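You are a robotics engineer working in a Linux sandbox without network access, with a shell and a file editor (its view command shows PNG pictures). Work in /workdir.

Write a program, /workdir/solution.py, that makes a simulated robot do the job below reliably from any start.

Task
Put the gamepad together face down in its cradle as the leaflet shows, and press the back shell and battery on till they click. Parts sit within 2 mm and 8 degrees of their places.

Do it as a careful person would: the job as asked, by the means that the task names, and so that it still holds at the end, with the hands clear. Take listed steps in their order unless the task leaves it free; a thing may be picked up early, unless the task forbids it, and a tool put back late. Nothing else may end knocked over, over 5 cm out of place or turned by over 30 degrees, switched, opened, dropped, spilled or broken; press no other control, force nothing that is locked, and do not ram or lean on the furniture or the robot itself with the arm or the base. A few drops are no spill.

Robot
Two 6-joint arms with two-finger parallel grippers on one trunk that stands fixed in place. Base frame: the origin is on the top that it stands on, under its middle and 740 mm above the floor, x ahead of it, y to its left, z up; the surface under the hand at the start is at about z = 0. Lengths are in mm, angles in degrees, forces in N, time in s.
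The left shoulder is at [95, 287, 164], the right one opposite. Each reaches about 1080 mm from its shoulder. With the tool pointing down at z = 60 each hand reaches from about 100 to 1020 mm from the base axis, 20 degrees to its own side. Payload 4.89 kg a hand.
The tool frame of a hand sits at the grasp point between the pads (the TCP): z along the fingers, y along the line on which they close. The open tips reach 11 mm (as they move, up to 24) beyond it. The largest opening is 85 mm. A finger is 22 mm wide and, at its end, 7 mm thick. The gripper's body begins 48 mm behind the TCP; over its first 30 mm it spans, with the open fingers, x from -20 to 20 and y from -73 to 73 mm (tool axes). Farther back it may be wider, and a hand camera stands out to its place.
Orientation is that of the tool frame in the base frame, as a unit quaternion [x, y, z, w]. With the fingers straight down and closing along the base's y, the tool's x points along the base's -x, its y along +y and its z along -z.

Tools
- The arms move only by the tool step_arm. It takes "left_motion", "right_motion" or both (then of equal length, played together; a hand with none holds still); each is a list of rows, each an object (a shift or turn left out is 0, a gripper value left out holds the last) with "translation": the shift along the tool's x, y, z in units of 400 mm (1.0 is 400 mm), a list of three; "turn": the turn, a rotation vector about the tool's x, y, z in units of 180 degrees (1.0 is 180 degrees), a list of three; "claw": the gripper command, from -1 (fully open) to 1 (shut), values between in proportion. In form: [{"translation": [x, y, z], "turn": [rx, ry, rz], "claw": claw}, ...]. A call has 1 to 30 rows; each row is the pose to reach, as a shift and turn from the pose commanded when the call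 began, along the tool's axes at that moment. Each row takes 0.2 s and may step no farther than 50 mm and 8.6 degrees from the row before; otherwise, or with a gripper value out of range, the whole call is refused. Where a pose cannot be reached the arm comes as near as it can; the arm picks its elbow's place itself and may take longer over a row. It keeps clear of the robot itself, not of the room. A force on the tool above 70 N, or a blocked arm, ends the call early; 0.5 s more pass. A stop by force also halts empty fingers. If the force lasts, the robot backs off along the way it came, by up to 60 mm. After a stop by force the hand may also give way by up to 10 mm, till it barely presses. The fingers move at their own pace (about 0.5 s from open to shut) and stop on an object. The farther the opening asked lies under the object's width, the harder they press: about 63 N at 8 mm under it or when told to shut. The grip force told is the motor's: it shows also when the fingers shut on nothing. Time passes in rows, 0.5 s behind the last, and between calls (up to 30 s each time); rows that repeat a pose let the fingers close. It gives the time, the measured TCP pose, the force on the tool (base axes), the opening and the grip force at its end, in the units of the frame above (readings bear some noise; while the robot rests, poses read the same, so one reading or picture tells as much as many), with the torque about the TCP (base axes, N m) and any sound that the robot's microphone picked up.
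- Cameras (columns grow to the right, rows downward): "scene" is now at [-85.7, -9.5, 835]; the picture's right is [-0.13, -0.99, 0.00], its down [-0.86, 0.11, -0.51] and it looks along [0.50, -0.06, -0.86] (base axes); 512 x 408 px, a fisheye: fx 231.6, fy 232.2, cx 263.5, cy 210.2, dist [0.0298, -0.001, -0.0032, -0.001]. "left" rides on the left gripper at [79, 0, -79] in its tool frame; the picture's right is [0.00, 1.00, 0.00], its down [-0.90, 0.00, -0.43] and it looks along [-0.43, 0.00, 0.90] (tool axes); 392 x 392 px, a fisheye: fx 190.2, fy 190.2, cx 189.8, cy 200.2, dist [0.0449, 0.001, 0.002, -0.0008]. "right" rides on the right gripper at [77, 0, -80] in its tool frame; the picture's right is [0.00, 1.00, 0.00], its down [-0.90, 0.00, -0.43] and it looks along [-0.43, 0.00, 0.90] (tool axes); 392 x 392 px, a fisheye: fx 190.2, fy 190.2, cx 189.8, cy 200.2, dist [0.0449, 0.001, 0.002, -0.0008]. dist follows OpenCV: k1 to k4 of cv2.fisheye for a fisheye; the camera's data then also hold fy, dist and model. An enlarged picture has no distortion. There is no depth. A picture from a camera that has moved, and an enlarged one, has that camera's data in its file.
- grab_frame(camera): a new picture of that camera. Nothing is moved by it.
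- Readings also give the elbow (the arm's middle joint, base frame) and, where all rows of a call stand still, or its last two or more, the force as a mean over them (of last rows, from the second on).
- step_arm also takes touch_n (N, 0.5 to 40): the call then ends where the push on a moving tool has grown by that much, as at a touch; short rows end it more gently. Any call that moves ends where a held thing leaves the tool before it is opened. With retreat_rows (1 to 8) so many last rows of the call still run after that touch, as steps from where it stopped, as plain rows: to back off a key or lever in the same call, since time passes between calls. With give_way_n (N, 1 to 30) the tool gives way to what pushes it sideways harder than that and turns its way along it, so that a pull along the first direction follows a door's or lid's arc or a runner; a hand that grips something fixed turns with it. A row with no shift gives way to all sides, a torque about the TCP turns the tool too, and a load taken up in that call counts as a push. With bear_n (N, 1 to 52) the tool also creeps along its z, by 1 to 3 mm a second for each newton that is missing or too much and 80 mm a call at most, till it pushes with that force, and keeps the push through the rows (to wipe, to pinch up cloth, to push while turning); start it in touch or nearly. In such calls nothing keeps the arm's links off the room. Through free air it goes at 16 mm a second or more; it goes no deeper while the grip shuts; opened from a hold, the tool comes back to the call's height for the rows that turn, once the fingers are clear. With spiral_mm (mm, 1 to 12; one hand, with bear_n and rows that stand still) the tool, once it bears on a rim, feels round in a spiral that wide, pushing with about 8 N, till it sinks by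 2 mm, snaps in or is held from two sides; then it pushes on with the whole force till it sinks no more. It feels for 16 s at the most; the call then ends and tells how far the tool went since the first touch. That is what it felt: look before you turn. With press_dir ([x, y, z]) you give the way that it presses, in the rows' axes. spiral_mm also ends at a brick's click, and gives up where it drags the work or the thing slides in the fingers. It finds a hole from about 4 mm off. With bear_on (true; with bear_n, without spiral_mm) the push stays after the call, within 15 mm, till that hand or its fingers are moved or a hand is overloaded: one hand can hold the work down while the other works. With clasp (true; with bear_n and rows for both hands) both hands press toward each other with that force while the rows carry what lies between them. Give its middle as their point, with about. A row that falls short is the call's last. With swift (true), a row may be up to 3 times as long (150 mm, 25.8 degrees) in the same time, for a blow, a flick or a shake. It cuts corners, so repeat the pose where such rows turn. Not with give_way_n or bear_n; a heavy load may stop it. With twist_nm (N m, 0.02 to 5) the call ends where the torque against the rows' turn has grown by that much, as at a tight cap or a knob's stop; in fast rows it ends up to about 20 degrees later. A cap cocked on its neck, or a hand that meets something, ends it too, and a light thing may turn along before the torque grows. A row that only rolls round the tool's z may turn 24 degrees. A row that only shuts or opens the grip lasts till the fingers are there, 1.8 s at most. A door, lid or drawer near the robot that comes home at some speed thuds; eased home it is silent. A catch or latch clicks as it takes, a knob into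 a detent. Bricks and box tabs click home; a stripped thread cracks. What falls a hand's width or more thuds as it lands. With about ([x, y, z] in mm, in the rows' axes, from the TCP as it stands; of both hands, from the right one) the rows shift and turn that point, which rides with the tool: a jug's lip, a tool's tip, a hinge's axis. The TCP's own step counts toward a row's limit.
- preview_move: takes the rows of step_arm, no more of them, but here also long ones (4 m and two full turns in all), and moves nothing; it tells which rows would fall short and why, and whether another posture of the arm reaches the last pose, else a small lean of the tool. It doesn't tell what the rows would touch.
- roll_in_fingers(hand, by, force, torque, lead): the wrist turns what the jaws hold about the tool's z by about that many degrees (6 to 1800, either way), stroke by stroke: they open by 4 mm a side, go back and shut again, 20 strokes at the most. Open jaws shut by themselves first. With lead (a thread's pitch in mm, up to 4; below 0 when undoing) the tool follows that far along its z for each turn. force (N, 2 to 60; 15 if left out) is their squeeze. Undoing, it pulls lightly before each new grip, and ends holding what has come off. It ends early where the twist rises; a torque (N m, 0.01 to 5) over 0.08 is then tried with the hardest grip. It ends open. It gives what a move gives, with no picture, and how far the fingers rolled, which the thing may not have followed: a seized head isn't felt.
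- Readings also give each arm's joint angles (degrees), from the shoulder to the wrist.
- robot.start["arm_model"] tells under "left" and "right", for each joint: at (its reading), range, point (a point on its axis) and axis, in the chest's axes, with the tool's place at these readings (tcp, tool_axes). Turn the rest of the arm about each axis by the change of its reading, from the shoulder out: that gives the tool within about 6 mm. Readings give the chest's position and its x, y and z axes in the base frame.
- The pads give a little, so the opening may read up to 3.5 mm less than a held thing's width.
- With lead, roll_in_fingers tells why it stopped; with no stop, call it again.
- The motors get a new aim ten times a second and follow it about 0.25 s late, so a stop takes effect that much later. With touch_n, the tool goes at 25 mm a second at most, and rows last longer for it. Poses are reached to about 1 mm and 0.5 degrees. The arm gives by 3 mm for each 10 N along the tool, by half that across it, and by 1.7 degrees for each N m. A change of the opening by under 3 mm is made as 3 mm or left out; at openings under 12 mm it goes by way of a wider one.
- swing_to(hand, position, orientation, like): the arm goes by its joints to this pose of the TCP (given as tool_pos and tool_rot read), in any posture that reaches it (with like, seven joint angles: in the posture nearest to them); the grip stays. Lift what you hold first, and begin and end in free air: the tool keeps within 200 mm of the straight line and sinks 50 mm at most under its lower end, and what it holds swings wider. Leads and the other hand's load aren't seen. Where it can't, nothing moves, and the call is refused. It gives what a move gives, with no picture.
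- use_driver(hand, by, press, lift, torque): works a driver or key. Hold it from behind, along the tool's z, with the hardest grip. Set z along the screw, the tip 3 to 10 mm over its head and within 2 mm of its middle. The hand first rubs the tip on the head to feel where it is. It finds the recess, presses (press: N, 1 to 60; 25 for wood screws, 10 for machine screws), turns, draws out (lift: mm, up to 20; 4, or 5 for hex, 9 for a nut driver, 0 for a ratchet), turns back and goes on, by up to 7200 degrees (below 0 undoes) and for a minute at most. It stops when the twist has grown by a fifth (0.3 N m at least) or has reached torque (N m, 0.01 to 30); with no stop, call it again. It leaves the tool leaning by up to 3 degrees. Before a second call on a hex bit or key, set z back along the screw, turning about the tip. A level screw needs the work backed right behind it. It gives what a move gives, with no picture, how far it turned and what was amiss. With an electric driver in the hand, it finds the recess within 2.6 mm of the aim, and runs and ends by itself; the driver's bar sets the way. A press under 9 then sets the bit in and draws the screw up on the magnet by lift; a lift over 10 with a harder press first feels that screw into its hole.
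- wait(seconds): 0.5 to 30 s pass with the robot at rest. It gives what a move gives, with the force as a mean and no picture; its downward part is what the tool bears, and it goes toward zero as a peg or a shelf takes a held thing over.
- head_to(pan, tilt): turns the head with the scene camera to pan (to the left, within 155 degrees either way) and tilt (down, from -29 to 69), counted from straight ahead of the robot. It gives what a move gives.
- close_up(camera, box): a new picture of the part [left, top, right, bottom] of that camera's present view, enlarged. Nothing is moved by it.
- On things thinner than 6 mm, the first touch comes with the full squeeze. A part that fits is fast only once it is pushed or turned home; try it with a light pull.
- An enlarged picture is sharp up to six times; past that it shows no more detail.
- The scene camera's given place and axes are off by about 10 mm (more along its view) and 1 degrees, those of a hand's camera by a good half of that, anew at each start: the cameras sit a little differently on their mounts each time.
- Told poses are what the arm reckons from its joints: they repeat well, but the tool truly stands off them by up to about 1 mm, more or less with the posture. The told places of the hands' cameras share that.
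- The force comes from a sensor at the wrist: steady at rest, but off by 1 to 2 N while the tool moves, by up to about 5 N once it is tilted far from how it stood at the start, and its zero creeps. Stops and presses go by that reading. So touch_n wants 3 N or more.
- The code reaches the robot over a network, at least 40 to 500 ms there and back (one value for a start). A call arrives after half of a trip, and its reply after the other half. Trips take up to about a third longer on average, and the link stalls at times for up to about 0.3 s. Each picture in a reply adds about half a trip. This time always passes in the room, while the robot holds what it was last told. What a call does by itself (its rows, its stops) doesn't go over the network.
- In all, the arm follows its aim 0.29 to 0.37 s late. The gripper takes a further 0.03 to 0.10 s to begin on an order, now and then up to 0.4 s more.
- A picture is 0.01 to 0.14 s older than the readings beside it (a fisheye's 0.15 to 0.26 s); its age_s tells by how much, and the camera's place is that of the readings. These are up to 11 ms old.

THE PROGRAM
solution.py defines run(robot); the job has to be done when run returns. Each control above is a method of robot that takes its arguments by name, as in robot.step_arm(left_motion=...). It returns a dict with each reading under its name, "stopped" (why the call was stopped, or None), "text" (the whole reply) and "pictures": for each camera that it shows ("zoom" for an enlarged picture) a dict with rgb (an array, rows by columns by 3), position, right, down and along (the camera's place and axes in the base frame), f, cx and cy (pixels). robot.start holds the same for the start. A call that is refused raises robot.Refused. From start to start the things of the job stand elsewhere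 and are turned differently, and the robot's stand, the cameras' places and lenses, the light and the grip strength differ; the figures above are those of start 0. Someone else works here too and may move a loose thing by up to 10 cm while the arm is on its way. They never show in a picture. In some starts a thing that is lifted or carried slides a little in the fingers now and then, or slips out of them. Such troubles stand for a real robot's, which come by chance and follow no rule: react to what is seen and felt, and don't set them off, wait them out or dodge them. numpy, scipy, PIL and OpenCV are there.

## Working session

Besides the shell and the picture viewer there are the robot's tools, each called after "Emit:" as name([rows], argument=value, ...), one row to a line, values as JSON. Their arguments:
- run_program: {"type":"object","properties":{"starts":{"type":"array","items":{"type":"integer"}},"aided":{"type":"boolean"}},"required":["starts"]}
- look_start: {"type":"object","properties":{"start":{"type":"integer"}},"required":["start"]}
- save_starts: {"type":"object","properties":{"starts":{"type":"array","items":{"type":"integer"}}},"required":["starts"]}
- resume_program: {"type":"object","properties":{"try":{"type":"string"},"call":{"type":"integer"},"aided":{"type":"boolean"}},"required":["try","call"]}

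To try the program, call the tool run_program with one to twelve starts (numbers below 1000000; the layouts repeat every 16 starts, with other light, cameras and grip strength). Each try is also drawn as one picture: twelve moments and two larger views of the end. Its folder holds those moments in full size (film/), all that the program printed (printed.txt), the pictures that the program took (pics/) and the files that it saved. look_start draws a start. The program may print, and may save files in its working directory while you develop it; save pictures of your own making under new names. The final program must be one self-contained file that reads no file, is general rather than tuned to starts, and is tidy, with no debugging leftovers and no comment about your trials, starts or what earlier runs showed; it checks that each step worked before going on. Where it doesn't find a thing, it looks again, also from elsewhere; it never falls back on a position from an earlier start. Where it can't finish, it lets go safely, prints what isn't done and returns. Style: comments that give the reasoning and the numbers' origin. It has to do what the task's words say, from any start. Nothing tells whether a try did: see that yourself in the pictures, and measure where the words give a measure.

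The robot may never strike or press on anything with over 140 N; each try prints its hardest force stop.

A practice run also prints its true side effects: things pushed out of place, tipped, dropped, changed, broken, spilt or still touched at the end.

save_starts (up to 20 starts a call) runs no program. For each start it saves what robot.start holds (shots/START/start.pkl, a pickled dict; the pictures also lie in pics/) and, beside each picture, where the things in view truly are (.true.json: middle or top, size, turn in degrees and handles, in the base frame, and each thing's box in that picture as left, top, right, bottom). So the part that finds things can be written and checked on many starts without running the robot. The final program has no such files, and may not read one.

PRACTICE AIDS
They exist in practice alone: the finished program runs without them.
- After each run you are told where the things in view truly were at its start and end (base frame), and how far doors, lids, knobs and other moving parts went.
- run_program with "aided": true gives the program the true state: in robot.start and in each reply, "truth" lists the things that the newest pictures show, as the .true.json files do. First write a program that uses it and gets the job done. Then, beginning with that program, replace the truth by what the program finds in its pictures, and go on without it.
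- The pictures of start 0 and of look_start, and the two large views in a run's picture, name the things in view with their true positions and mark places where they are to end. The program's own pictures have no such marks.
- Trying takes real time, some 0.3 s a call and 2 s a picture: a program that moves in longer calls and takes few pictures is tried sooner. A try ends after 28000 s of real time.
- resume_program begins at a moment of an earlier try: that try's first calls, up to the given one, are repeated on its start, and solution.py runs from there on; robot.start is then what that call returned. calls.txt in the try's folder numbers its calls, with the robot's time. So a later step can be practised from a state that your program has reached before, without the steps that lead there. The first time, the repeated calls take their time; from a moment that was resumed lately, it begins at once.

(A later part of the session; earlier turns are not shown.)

```bash
cd /workdir && cat src/e_bench.py
```

```text
# ---------------------------------------------------------------------------
# The bench: the cradle, the cameras' true places, and where the parts lie
# ---------------------------------------------------------------------------

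def spot_cradle(picture):
    """A rough pose of the cradle: the blue frame of its size that the picture shows in front of the leaflet."""
    low, cell = np.array([100.0, -450.0]), 2.0
    image, shown = from_above(picture, low, (480, 450), BOARD_TOP + 15, cell)
    r, g, b = np.moveaxis(image.astype(float) + 10, -1, 0)
    blue = cv2.morphologyEx((shown & (b > 1.3 * r) & (b > 1.1 * g)).astype(np.uint8), cv2.MORPH_CLOSE, np.ones((3, 3)))
    for contour in cv2.findContours(blue, cv2.RETR_EXTERNAL, cv2.CHAIN_APPROX_NONE)[0]:
        corners = cv2.boxPoints(cv2.minAreaRect(contour))[:, ::-1] * cell + low
        short, long = sorted([corners[1] - corners[0], corners[2] - corners[1]], key=np.linalg.norm)
        # The frame is 96 by 172 mm; the camera, not yet calibrated, may be a sixth off.
        if 80 < np.linalg.norm(short) < 125 and 150 < np.linalg.norm(long) < 205:
            return flat(*corners.mean(0), BOARD_TOP, wrap(heading(long) + 90, 180))
    return None


def find_cradle(rig):
    """Looks down on the bench from one place after another, till the cradle shows."""
    arm = rig.right
    for x, y in ((380, 0), (380, -130), (380, 130), (300, 0)):
        route = arm.plan(pose((x, y, 260), tool_rotation(0, 10)), opening=85, height=OVER_ALL_Z)
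        if not route:
            continue
        arm.go(route, 85)
        T = spot_cradle(arm.grab())
        if T is not None:
            picture = arm.zoom(apply(T, CRADLE.corners), 30)
            guesses = [T @ flat(0, 0, 0, turn + side) for turn in (-6, -3, 0, 3, 6) for side in (0, 180)]
            return search_pose([picture], CRADLE, guesses, grid_of(20, 2, (-16, -8, 0, 8, 16)), 3.0)[0].T
    raise Failed('the cradle is not to be seen')


def calibrate(arm, T):
    """Learns the hand camera's true place from views of the cradle, whose pose it gives."""
    middle = apply(T, CRADLE.middle)
    pictures, correction = [], np.eye(4)
    # Only views with the hand turned all round tell the camera's place apart from the cradle's.
    for yaw, azimuth, tilt in ((0, 180, 25), (0, 0, 15), (-60, 60, 25), (60, 270, 30), (120, 250, 20), (180, 0, 30),
                               (180, 120, 15)):
        if not arm.look_from(middle, middle + 215 * bearing(azimuth, tilt), [yaw]):
            continue
        picture = arm.zoom(apply(T, CRADLE.corners), 10)
        # Seen from each place by itself, the cradle gives the camera's place there.
        picture.camera = picture.told @ correction
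        seen = search_pose([picture], CRADLE, [T], grid_of(14, 1.5, (-12, -6, 0, 6, 12)), 2.0)[0]
        seen = fit_pose([picture], CRADLE, seen.T)
        if seen.support > 0.22:
            pictures.append((picture, inv(seen.T) @ picture.camera))
            correction, T = reconcile(pictures, T)
    if len(pictures) < 4:
        raise Failed('the %s camera could not be calibrated' % arm.side)
    # Pictures hardly tell how far the camera sits behind the finger tips; a touch on the cradle's floor does.
    floor = apply(T, [10, 0, CRADLE_FLOOR])
    felt = arm.feel_height(floor, yaw_of(arm.pose) + np.array([0, -40, 40, -80, 80]), 7)
    correction, T = reconcile(pictures, T, felt - CRADLE_FLOOR)
    arm.correction, T = fit_camera([picture for picture, _ in pictures], CRADLE, T, correction)
    return T


def reconcile(pictures, T, felt=None):
    """The camera's correction and the cradle's pose that best agree with each view, and with the height felt."""
    def misses(x):
        correction, place = pose(x[:3], rot(x[3:6])), flat(*x[6:])
        offs = [apply(picture.told @ correction @ inv(seen), CRADLE.corners[:8]) - apply(place, CRADLE.corners[:8])
                for picture, seen in pictures]
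        # The mounts are told to be some 6 mm and 0.6 degrees off.
        height = (x[8] - BOARD_TOP) / 3 if felt is None else (x[8] - felt) / 0.01
        return np.r_[np.ravel(offs), x[:3] / 6, x[3:6] / 0.6, height]

    x = least_squares(misses, np.r_[np.zeros(6), T[:3, 3], heading(T[:3, 0])]).x
    return pose(x[:3], rot(x[3:6])), flat(*x[6:])


def table_white(pictures):
    """The colour that the camera gives to the pale table and shells: the brighter of the greyish pixels."""
    pixels = np.vstack([picture.rgb.reshape(-1, 3) for picture in pictures]).astype(float)
    pixels = pixels[(pixels.max(1) < 250) & (pixels.min(1) > 0.6 * pixels.max(1))]
    return np.median(pixels[pixels.sum(1) >= np.percentile(pixels.sum(1), 60)], 0)


class Terrain:
    """The heights of the things round a place."""

    CELL, HALF = 0.5, 180.0    # as fine as the least gap that is asked for, and as wide as the leaning hand

    def __init__(self, centre, things):
        self.low = np.asarray(centre[:2]) - self.HALF
        self.height = np.zeros((int(2 * self.HALF / self.CELL),) * 2, np.float32)
        slices = []
        for solid, T in things:
            # What overhangs, like the pole's plate, is no ground.
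            for outline, z0, z1, holes in (prism for prism in solid.prisms if prism[1] < 80):
                for z in [z1] if tilt_of(T) < 3 else np.linspace(z0, z1, int(z1 - z0) + 2):
                    slices.append([apply(T, np.c_[contour, np.full(len(contour), z)]) for contour in [outline, *holes]])
        for contours in sorted(slices, key=lambda contours: contours[0][:, 2].max()):
            cells = [np.round((c[:, 1::-1] - self.low[::-1]) / self.CELL * 8).astype(np.int32) for c in contours]
            cv2.fillPoly(self.height, cells, float(contours[0][:, 2].max()), shift=3)

    def cells(self, points):
        cells = np.clip((points[..., :2] - self.low) / self.CELL + 0.5, 0, len(self.height) - 1).astype(np.int32)
        return cells[..., 0], cells[..., 1]

    def at(self, points):
        return self.height[self.cells(points)]

    def raised(self, points):
        """A copy in which the ground reaches up to these points."""
        other = copy.copy(self)
        other.height = self.height.copy()
        np.maximum.at(other.height, self.cells(points), points[:, 2])
        return other

    def widened(self, margin, higher=0.0):
        """A copy in which all things are wider by the margin, and so much higher."""
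        other = copy.copy(self)
        size = 2 * int(round(margin / self.CELL)) + 1
        other.height = cv2.dilate(self.height, cv2.getStructuringElement(cv2.MORPH_ELLIPSE, (size, size))) + higher
        return other

    def gaps(self, poses, points):
        """For each pose, how far these points of the posed thing stay over the ground."""
        world = points @ np.swapaxes(poses[:, :3, :3], 1, 2) + poses[:, None, :3, 3]
        return (world[..., 2] - self.at(world)).min(1)


class Sighting:
    """A part's pose, and points in the things that stand round it."""

    def __init__(self, T, clutter):
        self.T, self.clutter = T, clutter


class Bench:
    """What stands where, and the search for the parts."""

    # The middles of the survey's views from the kit board's middle, and the sides from which they
    # are first taken: the board's edges then hide nothing that lies against them.
    SURVEY = ((25, -220, 90), (25, 10, 180), (25, 240, 90), (-225, 240, 270), (-225, 10, 90), (-225, -220, 90))
    # Parts are laid out up to 365 mm to each side, but someone may move one 100 mm farther.
    OUTSKIRTS = ((-150, -410, 0), (70, -410, 90), (70, 420, 180), (-150, 420, 270))
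    # Rough shapes of what hides parts and is in the hand's way: the robot's pole, an arm's foot, and the rag tub.
    POLE = Solid([(circle(0, 0, 49), 0, 50), (circle(0, 0, 34), 50, 500), (rectangle(-40, 78, -36, 36), 85, 110)],
                 20.0, 5.0)
    FOOT = Solid([(circle(0, 0, 90), 0, 25), (circle(0, 0, 68), 25, 240)], 20.0, 5.0)
    TUB = Solid([(rectangle(-122, 62, 351, 540), 0, 50)], 20.0, 5.0)    # in the kit board's frame

    def __init__(self, rig):
        self.arm = rig.right
        rough = find_cradle(rig)
        # The side wall is 330 mm from the kit board's end, and the leaflet stands 50 mm behind its far edge.
        rig.wall_y, rig.leaflet_x = rough[1, 3] - 630, rough[0, 3] + 245
        self.cradle = calibrate(self.arm, rough)
        self.board = self.cradle @ flat(65, 0, -BOARD_TOP)    # the cradle is fixed 65 mm before the board's middle
        self.posts = [(self.POLE, np.eye(4)), (self.TUB, self.board)]
        self.posts += [(self.FOOT, pose(arm.chain.base)) for arm in (rig.left, rig.right)]
        self.nest = flat(0, 0, CRADLE_LEDGE)         # the face shell's pose on the cradle's ledge,
        self.shell = self.cradle @ self.nest         # and in the base frame as the arm last saw it
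        self.fitted = []                             # solids in the gamepad so far, in the face shell's frame
        self.surveys, self.views = 0, []
        self.vacated = []                            # parts that have been found since the last survey
        self.leads, self.passed_over = {}, {}        # by kind: spots still to be looked at, and those that were not it

    def gamepad(self):
        return [(solid, self.shell @ T) for solid, T in self.fitted]

    def kit(self):
        return [(BOARD, self.board), (STANDS, self.board), (CRADLE, self.cradle)] + self.gamepad()

    def things(self):
        return self.kit() + self.posts

    def near(self, point, reach=60.0):
        """The known things that may hide something at this point."""
        return [(solid, T) for solid, T in self.things()
                if np.linalg.norm(apply(T, solid.middle) - point) < solid.radius + reach]

    def level_at(self, point):
        """The ground's height under this point: the kit board's top, or the table."""
        return BOARD_TOP * (np.abs(apply(inv(self.board), [*point[:2], 0])[:2]) < BOARD.high[:2]).all()

    def outward(self, point):
        """The level direction from the kit board to a point beside it; zero for a point over it."""
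        local = apply(inv(self.board), point)
        return self.board[:3, :3] @ unit((local - np.clip(local, BOARD.low, BOARD.high)) * [1, 1, 0])

    def in_sight(self, eye, target):
        ring = target + np.c_[circle(0, 0, 10)[::6], np.zeros(6)]
        return not any(solid.hides(apply(inv(T), ring), apply(inv(T), eye)).any() for solid, T in self.posts)

    def survey(self):
        """Looks over the whole work place, each time from other sides. From 340 mm, a button is 14 pixels wide."""
        shots = []
        for x, y, side in self.SURVEY + self.OUTSKIRTS * (self.surveys > 0):
            centre = apply(self.board, [x, y, 5])
            sides = [side + 120 * self.surveys + turn for turn in (0, 180, 90, 270)]
            if any(self.arm.look_from(centre, centre + 340 * bearing(side, 22)) for side in sides):
                shots.append((self.arm.zoom(centre + np.c_[rectangle(-130, 130, -130, 130), np.zeros(4)]), centre))
        if not self.surveys:
            self.arm.white[:] = table_white([picture for picture, _ in shots[:3]])
        self.views = [Overhead(picture, centre, 150, self.board) for picture, centre in shots]
        self.surveys += 1
        self.vacated, self.leads = [], {}
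        keep('survey', self)

    def likely_spots(self, kind):
        """Where the survey shows something like this part, the most like it first."""
        # At first the cradle is passed over; later a part may have fallen into it.
        fixed = self.kit()[1:] if self.surveys < 2 else [(STANDS, self.board)] + self.gamepad()[1:]
        blur, leads = (2.0 if kind.small else 3.5), []
        attitudes = [R for roll in kind.rolls for R in kind.attitudes(roll)]
        for view in self.views:
            for spot in view.spots(kind, self.posts + self.vacated + fixed):
                x, y, _ = apply(inv(self.board), [*spot, 0])
                # Farther out stands the leaflet.
                if x < 170 and abs(y) < (365 if self.surveys < 2 else 475):
                    level = self.level_at(spot) + 0.7 * kind.stand
                    guesses = [lying_at(kind.solid, R, spot, level) for R in attitudes]
                    shifts = grid_of(14 if kind.small else 35, blur)
                    rough = search_pose([view.source], kind.solid, guesses, shifts, blur, colours=kind.colours)[0]
                    fit = fit_pose([view.source], kind.solid, rough.T, LYING, (3.0, 2.0, 1.0, 0.6))
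                    middle = apply(fit.T, kind.solid.middle)
                    merit = judged([view.source], kind, fit).score + view.stands_alone(kind, fit.T)
                    passed = any(level_distance(middle, other) < 12 for other in self.passed_over.get(kind, ()))
                    # What shows beyond the board's far edge is mostly the leaflet's print.
                    leads.append((merit - 0.3 * (passed or x > 145), middle))
        return spread([middle for _, middle in sorted(leads, key=lambda lead: -lead[0])], 14)

    def find(self, kind, last_seen=None):
        """Finds a loose part of this kind: where it was last seen, else by the survey, else by new ones."""
        sighting = self.examine(kind, last_seen) if last_seen is not None else None
        for search, tries in enumerate((5, 6, 8, 8, 8)):
            if sighting:
                break
            if search or not self.views or last_seen is not None:
                self.survey()
            # In the end, the spots that were passed over get a second look, from other sides.
            if search == 3:
                self.passed_over[kind] = []
            if kind not in self.leads:
                self.leads[kind] = self.likely_spots(kind)
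            leads = self.leads[kind]
            while leads and tries and not sighting:
                spot = leads.pop(0)
                if all(level_distance(apply(T, solid.middle), spot) > 10 for solid, T in self.vacated):
                    sighting, tries = self.examine(kind, spot), tries - 1
                    self.passed_over.setdefault(kind, []).extend([] if sighting else [spot])
        if not sighting:
            raise Lost('the %s is not to be found' % kind.name)
        self.vacated.append((kind.solid, sighting.T))
        return sighting

    def look_round(self, spot, distance, margin):
        """Pictures of the spot from three sides."""
        inward = heading(apply(self.board, [-20, -50, 0]) - spot) + 25 * (self.surveys % 3 - 1)
        pictures = []
        for side in (-80, 0, 80, 180, 130, -130, 40, -40):
            eyes = [spot + distance * bearing(inward + side, tilt) for tilt in (32, 15)]
            if any(self.in_sight(eye, spot) and self.arm.look_from(spot, eye) for eye in eyes):
                pictures.append(self.arm.zoom(spot, margin))
                if len(pictures) == 3:
                    break
        return pictures

    def examine(self, kind, spot):
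        """Looks closely whether a loose part of this kind lies at the spot."""
        radius = kind.solid.radius
        pictures = self.look_round(spot, 195 if kind.small else 260, radius + 28)
        if len(pictures) < 2:
            return None
        # The part may lie on any level that there is round the spot, up to the open gamepad's top.
        heights = Terrain(spot, self.things()).at(spot + grid_of(radius + 12, 2)).round()
        levels, counts = np.unique(heights[heights < 48], return_counts=True)
        levels = list(levels[counts > 0.04 * len(heights)][:4]) or [0.0]
        uneven = len(levels) > 1
        levels += [BOARD_TOP + kind.stand] * (kind.stand > 0)
        others = self.near(spot)
        fit = recognise(pictures, kind, spot, 14, levels, others)
        if level_distance(apply(fit.T, kind.solid.middle), spot) > 12:
            # From the search's rim a fit may slide onto the part's outline without finding its turn.
            spot = apply(fit.T, kind.solid.middle)
            fit = max(fit, recognise(pictures, kind, spot, 8, levels, others), key=lambda fit: fit.score)
        if fit.share < GOOD_SHARE and (uneven or fit.inside > 0.4):
            fit = max(fit, recognise(pictures, kind, spot, 14, levels, others, leaning=True), key=lambda fit: fit.score)
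        note('examine', kind.name, spot.round(), '->', shown(fit.T), 'support %.2f inside %.2f score %.2f' % (fit.support, fit.inside, fit.score))
        keep('examine', self, pictures, kind, spot, fit.T)
        fit.T = kind.plain(fit.T)
        if kind is PAD and not shows_pills(pictures, fit.T):
            fit.T = overturned(fit.T, PAD_THICKNESS)
        if not self.convincing(pictures, kind, fit, others):
            return None
        return Sighting(shifted(fit.T, -Z * (self.hovering(kind, fit.T) or 0)), self.clutter(pictures, kind, fit.T))

    def hovering(self, kind, T):
        """How far a part that rests on the table or the kit board seems to be over it; None if it rests elsewhere."""
        gaps = apply(T, kind.solid.corners)[:, 2].min() - self.board[2, 3] - np.array([0, BOARD_TOP])
        return next((gap for gap in gaps if abs(gap) < 2.5), None)

    def convincing(self, pictures, kind, fit, others):
        """Whether the fit shows a loose part of this kind, and not one that is much like it."""
        middle = apply(fit.T, kind.solid.middle)
        # The arm's error differs from view to view, so each picture may shift the part a little.
        # Something unknown may stand before the part in one of them, so the best two count.
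        shares = sorted(refit([picture], kind.solid, fit.T, doubt(0.3, 0.3), others).share for picture in pictures)
        core = apply(fit.T, (kind.solid.middle + kind.solid.points) / 2)
        sunk = np.any([solid.contains(apply(inv(T), core)) for solid, T in self.things()], 0).mean()
        note('  share %.2f sunk %.2f' % (np.mean(shares[-2:]), sunk))
        # Heights are seen to about a millimetre: a fit that dips twice that into the ground is of something flatter.
        points = apply(inv(self.board) @ fit.T, kind.solid.points)
        dip = (BOARD_TOP * (np.abs(points[:, :2]) < BOARD.high[:2] - 2).all(1) - points[:, 2]).max()
        if np.mean(shares[-2:]) < 0.46 or fit.inside < 0.4 or sunk > 0.5 or dip > 2.2:
            return False
        twins = [apply(T, solid.middle) for solid, T in self.gamepad() if solid is kind.solid]
        if any(np.linalg.norm(twin - middle) < 5 for twin in twins):
            return False
        if kind.solid is BUTTON:
            if max(BUTTONS.values(), key=lambda other: colour_match(pictures, other, fit.T)[0]) is not kind:
                return False
        rivals = {MOTOR: [BUTTONS['white']], BUTTONS['white']: [MOTOR], STRIP: [MOTOR]}.get(kind, [])
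        level = apply(fit.T, kind.solid.corners)[:, 2].min()
        return all(recognise(pictures, rival, middle, 8, [level], others).support < fit.support for rival in rivals)

    def clutter(self, pictures, kind, T):
        """Points round a part at which every picture shows something other than the ground or the part."""
        middle = apply(T, kind.solid.middle)
        reach = int(kind.solid.radius + 35)    # as far as the open fingers and their links stand out
        points = middle * [1, 1, 0] + grid_of(reach, 1, self.level_at(middle) + np.array([4, 9, 14, 19]))
        filled, empty = np.zeros(len(points), int), np.zeros(len(points), bool)
        for picture in pictures:
            view = Overhead(picture, middle, reach + 15, self.board)
            cells = view.cells(points)
            telling, foreign = view.without(view.shown, [(kind.solid, T)])[cells], view.foreign[cells]
            filled += telling & foreign
            empty |= telling & ~foreign
        return points[(filled >= 2) & ~empty] + 2 * Z

    def cleared(self):
        """The parts that have been taken since the survey and have left no bars or post behind."""
        return [(solid, T) for solid, T in self.vacated if solid not in (FACE.solid, PAD.solid, CIRCUIT.solid)]

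    def loose_things(self):
        """Points over what the survey shows to lie about, as high as the tallest part."""
        known = self.cleared() + self.kit()[1:]
        cells = np.vstack([view.low + np.argwhere(view.without(view.foreign, known)) for view in self.views])
        return np.c_[cells, np.full(len(cells), self.cradle[2, 3] + MOTOR.solid.high[2])]

    def free_spots(self, kind):
        """Places on the kit board with room to set the part down, first those that the arm reaches from all sides."""
        spots = apply(self.board, [[x, y, BOARD_TOP] for x in range(-90, 91, 15) for y in range(-90, 256, 15)])
        room = np.full(len(spots), np.inf)
        for view in self.views:
            taken = view.without(view.odd, self.cleared())
            away = cv2.distanceTransform((~taken).astype(np.uint8), cv2.DIST_L2, 3)[view.cells(spots)]
            room = np.where(view.inside(view.project(spots)), np.minimum(room, away), room)
        # With 50 mm round it, a part can be taken from any side; more is of no use.
        room = np.minimum(np.nan_to_num(room, posinf=0), max(50, kind.solid.radius))
        merit = room - 0.03 * np.linalg.norm((spots - OPEN_PLACE)[:, :2], axis=1)
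        return spread(spots[np.argsort(-merit)], 35)[:4]
```

```bash
cd /workdir && cat src/b_parts.py | sed -n 1,260p | grep -n "Kind(\|class Kind" -A6 | head -150; cat src/aa_debug.py; cat dev.py | head -60
```

```text
143:class Kind:
144-    """What a part looks like, how it can lie, how it can be gripped and how it goes in.
145-
146-    colours: ranges of hue, saturation and value (against the table's white).
147-    spins: in how many turns about its z it is the same.
148-    rolls: the turns about its y in which it rests.
149-    depths: how far the finger tips may reach past the top of the faces that they grip.
--
205:BUTTONS = {colour: Kind(colour + ' button', BUTTON, [ranges], ROUND, (0, 80, 180),
206-                        [Pinch(14, (0, 0), (8, 13)), Pinch(11.6, (0, 0), (0.9, 7.5), cost=3.0)],
207-                        depths=(3, 4, 5.5, 7), entry=8.0, drop=8.0)
208-           for colour, ranges in BUTTON_COLOURS.items()}
209:STRIP = Kind('menu strip', menu_strip(), GREYS, 2, (0, 62, 180),
210-             [Pinch(32, (-5.5, 5.5), (8.2, 11.8)), Pinch(12, (-10, 10), (8.2, 11.8), ACROSS, (0,), 2.0),
211-              Pinch(27.8, (-1.5, 1.5), (0.5, 7.5), cost=3.0)],
212-             depths=(3, 4, 6, 9), entry=7.9, drop=6.5)
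213:CROSS = Kind('cross key', cross_key(), GREYS, 4, (0, 70, 174),
214-             [Pinch(29, (0, 0), (8, 11.5), flat(0, 0, 0, turn), (0, -3, 3, -6, 6), abs(turn) / 60)
215-              for turn in range(-30, 46, 15)]
216-             + [Pinch(24, (-3.5, 3.5), (0.6, 7.5), cost=3.0)],
217-             depths=(3, 4, 6), entry=8.0, drop=6.5)
218:MOTOR = Kind('motor', motor(), [BRASS, (0, 360, 0, 0.2, 0, 9)], ROUND, (0, 90, 180),
219-             [Pinch(15, (0, 0), (1, 13))], depths=(3.5, 5, 7, 9), entry=5.5, drop=3.0)
220:KEY = Kind('shoulder key', shoulder_key(), [(348, 12, 0.35, 1, 0.12, 9)], 1, (0, 90, 270),
221-           [Pinch(36, (-5.3, -1.1), (0.4, 9.6)), Pinch(11.5, (-10, 10), (0.4, 9.6), ACROSS, (0,), 1.0),
222-            Pinch(10, (-5, 5), (-10, 10), pose((0, 0, 5), rot(X, 90)), (0,), 3.0),
223-            Pinch(28, (-0.2, 5.3), (0.4, 9.6), cost=1.0)],
224-           depths=(3, 4, 6), entry=7.7, drop=4.0)
225-# A squeezed rubber pad jumps when a finger knocks against something, hence its berth.
226:PAD = Kind('contact pad', contact_pad(), [(0, 360, 0, 0.2, 0.3, 9)], 4, (0,),
227-           [Pinch(42, (0, 0), (0, PAD_THICKNESS), flat(0, 0, 0, turn), (0, -3, 3, -6, 6, -8.5, 8.5), abs(turn) / 30)
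228-            for turn in range(-20, 21, 10)],
229-           depths=(2.5, 3.3, 4), entry=4.1, drop=7.2, squeeze=3.5, stand=9.0, berth=1.5)
230-# The tips' round edges ride over a board that lies flat, so it is then taken by a plug or its chip.
231:CIRCUIT = Kind('circuit board', circuit_board(), [(255, 295, 0.35, 1, 0.15, 9)], 1, (0,),
232-               [Pinch(40, (-3, 3), (0, 1.6), flat(0, y, 0, 90), (0,), abs(y) / 30) for y in (0, -18, 18)]
233-               + [Pinch(5, (-4.5, 4.5), (1.6, 5), flat(-15, y, 0, 90), (0, -7.5, 7.5), 3.0, stub=True)
234-                  for y in (50, -50)]
235-               + [Pinch(13, (-9, 9), (1.6, 4), flat(4, -36, 0, 90), (-3.5, 3.5), 4.0, stub=True)],
236-               depths=(2.5, 3.5, 4.5), entry=5.0, drop=2.5, top=(6, 0, 1.6), stand=10.0)
237-# The shells are taken by the waist, where the cradle leaves room for the fingers.
238:FACE = Kind('face shell', face_shell(), [PALE], 1, (0,), [Pinch(56, (-3, 3), (0, 10), flat(11, 0, 0, 90), (0,))],
239-            depths=(5.5, 7), entry=6.0, drop=1.0, squeeze=5.0, top=(0, 0, 5.4), stand=6.0)
240:BACK = Kind('back shell', back_shell(), [PALE], 1, (0,), [Pinch(56, (-3, 3), (0, 14), flat(11, 0, 0, 90), (0,))],
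241-            depths=(7, 10), entry=6.0, drop=4.0, squeeze=5.0, top=(12, 0, 14), proud=2.0)
242:BATTERY = Kind('battery', battery(), GREYS, 2, (0, 90),
243-               [Pinch(32, (-5, 5), (1, 13), ACROSS, (0, -7, 7)), Pinch(56, (-5, 5), (1, 13), offsets=(0,), cost=2.0)],
244-               depths=(5, 7), entry=4.5, drop=2.5, squeeze=5.0, proud=2.0)


import traceback as _tb, time as _time, pickle as _pickle, hashlib as _hashlib
_T0 = _time.time()
def note(*a):
    with open('log.txt', 'a') as f: print('[%4d]' % (_time.time() - _T0), *a, file=f)
def shown(T): return '%s y%.1f t%.1f' % (np.round(T[:3, 3], 2).tolist(), heading(T[:3, 0]), tilt_of(T))
def _names():
    g = globals()
    names = {id(v): k for k, v in g.items() if isinstance(v, (type, Solid, Kind)) and getattr(v, '__module__', None) == Solid.__module__}
    names.update({id(v.solid): k + '.solid' for k, v in g.items() if isinstance(v, Kind)})
    names.update({id(v): 'BUTTONS[%r]' % k for k, v in BUTTONS.items()})
    names.update({id(v): 'Bench.' + k for k, v in vars(Bench).items() if isinstance(v, Solid)})
    return names
class _Keeper(_pickle.Pickler):
    def persistent_id(self, o):
        if id(o) in self.names: return ('name', self.names[id(o)])
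        if isinstance(o, Rig): return ('name', 'None')
        if isinstance(o, Overhead): return ('over', o.source, o.low, len(o.rgb))
        if isinstance(o, Picture): return ('pic', _hashlib.md5(o.rgb.tobytes()).hexdigest(), o.camera, o.f, o.centre, o.dist, o.tool, o.opening, o.white)
        if isinstance(o, dict) and 'rgb' in o: return ('name', 'None')
_KEPT = [0]
def keep(tag, *things):
    _KEPT[0] += 1
    with open('k%03d_%s.pkl' % (_KEPT[0], tag), 'wb') as f:
        k = _Keeper(f); k.names = _names(); k.dump(things)
    print('       kept', _KEPT[0], tag) if False else None
import pickle,glob,time
import numpy as np
np.set_printoptions(precision=2,suppress=True,linewidth=170)
for f in sorted(glob.glob('/workdir/src/[a-y]*_*.py')): exec(compile(open(f).read(),f,'exec'))
def P(d):
    p=Picture(d,pose(d['position'],np.stack([d['right'],d['down'],d['along']],1)))
    if 'tool' in d: p.tool=pose(*d['tool']); p.opening=d.get('w',85)
    return p
def draw(p,items,s=2,g=1.0,crop=None,others=()):
    im=cv2.resize((255*(p.rgb/255.)**(1/g)).astype(np.uint8),None,fx=s,fy=s,interpolation=cv2.INTER_CUBIC)
    for solid,T in items:
        e=Edges(p,solid,T,others)
        if not len(e): continue
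        for q,o in zip(p.project(apply(T,e.points)),e.outline):
            cv2.circle(im,tuple(np.round(((q+.5)*s-.5)*8).astype(int)),8,(255,0,0) if o else (0,128,255),-1,cv2.LINE_AA,3)
    if crop: c=int(crop*s); im=im[c:-c,c:-c]
    return im[::-1,::-1]
def save(n,im): cv2.imwrite('/workdir/v/'+n+'.png',np.ascontiguousarray(im[...,::-1]))
def tile(ims,n):
    h=max(i.shape[0] for i in ims); w=max(i.shape[1] for i in ims)
    ims=[np.pad(i,((0,h-i.shape[0]),(0,w-i.shape[1]),(0,0))) for i in ims]; ims+=[ims[0]*0]*(-len(ims)%n)
    return np.vstack([np.hstack(ims[i:i+n]) for i in range(0,len(ims),n)])
def show(T): return '%s yaw %.1f tilt %.1f'%(T[:3,3],heading(T[:3,0]),tilt_of(T))
def dims(pics,solid,Ts,reaches=(1.5,1,.6,.4),groups=None,minn=12):
    """per edge group: shift (dx,dy,dz) and growth"""
    import copy
    if not isinstance(Ts,list): Ts=[Ts]*len(pics)
    for g in np.unique(solid.group):
        if g%3==2 or (groups and g not in groups): continue
        V=[(Edges(p,solid,T,keep=solid.group==g),T) for p,T in zip(pics,Ts)]; V=[(v,T) for v,T in V if len(v)>2]
        if sum(len(v) for v,_ in V)<minn: continue
        x=np.zeros(4)
        def setp(x):
            for v,T in V: v.points=solid.points[v.index]+x[:3]+x[3]*solid.face_a[v.index]
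        def mis(x): setp(x); return np.concatenate([v.misses(T) for v,T in V])
        for r in reaches:
            setp(x)
            for v,T in V: v.match(T,r)
            h=mis(x); J=np.array([mis(x+.01*e)-h for e in np.eye(4)]).T/.01; w=np.concatenate([v.weights for v,_ in V])
            x=x+robust_step(h,J,w,r,0.05)
        h=mis(x); q=solid.points[solid.group==g]
        sup=(w*np.exp(-(h/.2)**2)).mean()
        if sup>.15 and abs(x).max()>.17: print(' %s c%.0f,%.0f z%.1f s%.0fx%.0f -> %.1f %.1f %.1f g%.2f s%.1f'%('T' if g%3==0 else 'B',*((q.max(0)+q.min(0))/2)[:2],q[0,2],*np.ptp(q,axis=0)[:2],*x,sup))
def U(d):
    p=Picture(dict(rgb=cv2.imdecode(d['rgb'],1),f=d['f'][0],fy=d['f'][1],cx=d['centre'][0],cy=d['centre'][1],dist=d['dist'],model='fisheye' if d['dist'] is not None else ''),d['camera'])
    p.tool,p.opening,p.told=d['tool'],d['opening'],d['told']; return p
def Zp(run): return pickle.load(open(glob.glob('/workdir/runs/%03d_*/z.pkl'%run)[0],'rb'))
def Zs(run): return {int(f.split('start')[1].split('/')[0]):pickle.load(open(f,'rb')) for f in glob.glob('/workdir/runs/%03d_*/z.pkl'%run)}
def white_of(v):
    px=np.vstack([U(d).rgb.reshape(-1,3) for d in v['survey'][:3]]).astype(float)
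    px=px[(px.max(1)<250)&(px.min(1)>.6*px.max(1))]; b=px.sum(1); return np.median(px[b>np.percentile(b,60)],0)
def UW(ds,w):
    o=[U(d) for d in ds]
    for p in o: p.white=w
    return o
def kind_of(n):
    for k in [*BUTTONS.values()]:
        if n.split()[0]==k.name.split()[0]: return k
    for w,k in (('strip',STRIP),('cross',CROSS),('motor',MOTOR),('shoulder',KEY),('contact',PAD),('circuit',CIRCUIT),('face',FACE),('back',BACK),('battery',BATTERY)):
        if w in n: return k
```

```bash
cd /workdir && cmp solution.py solution_final_098.py && python3 -c "
for s in [520010,520012,520014,520015,731018,731020,731022,731023,845000,845003,845013,845017]: print(s, s%16, end='; ')"
```

```text
520010 10; 520012 12; 520014 14; 520015 15; 731018 10; 731020 12; 731022 14; 731023 15; 845000 8; 845003 11; 845013 5; 845017 9; 
```

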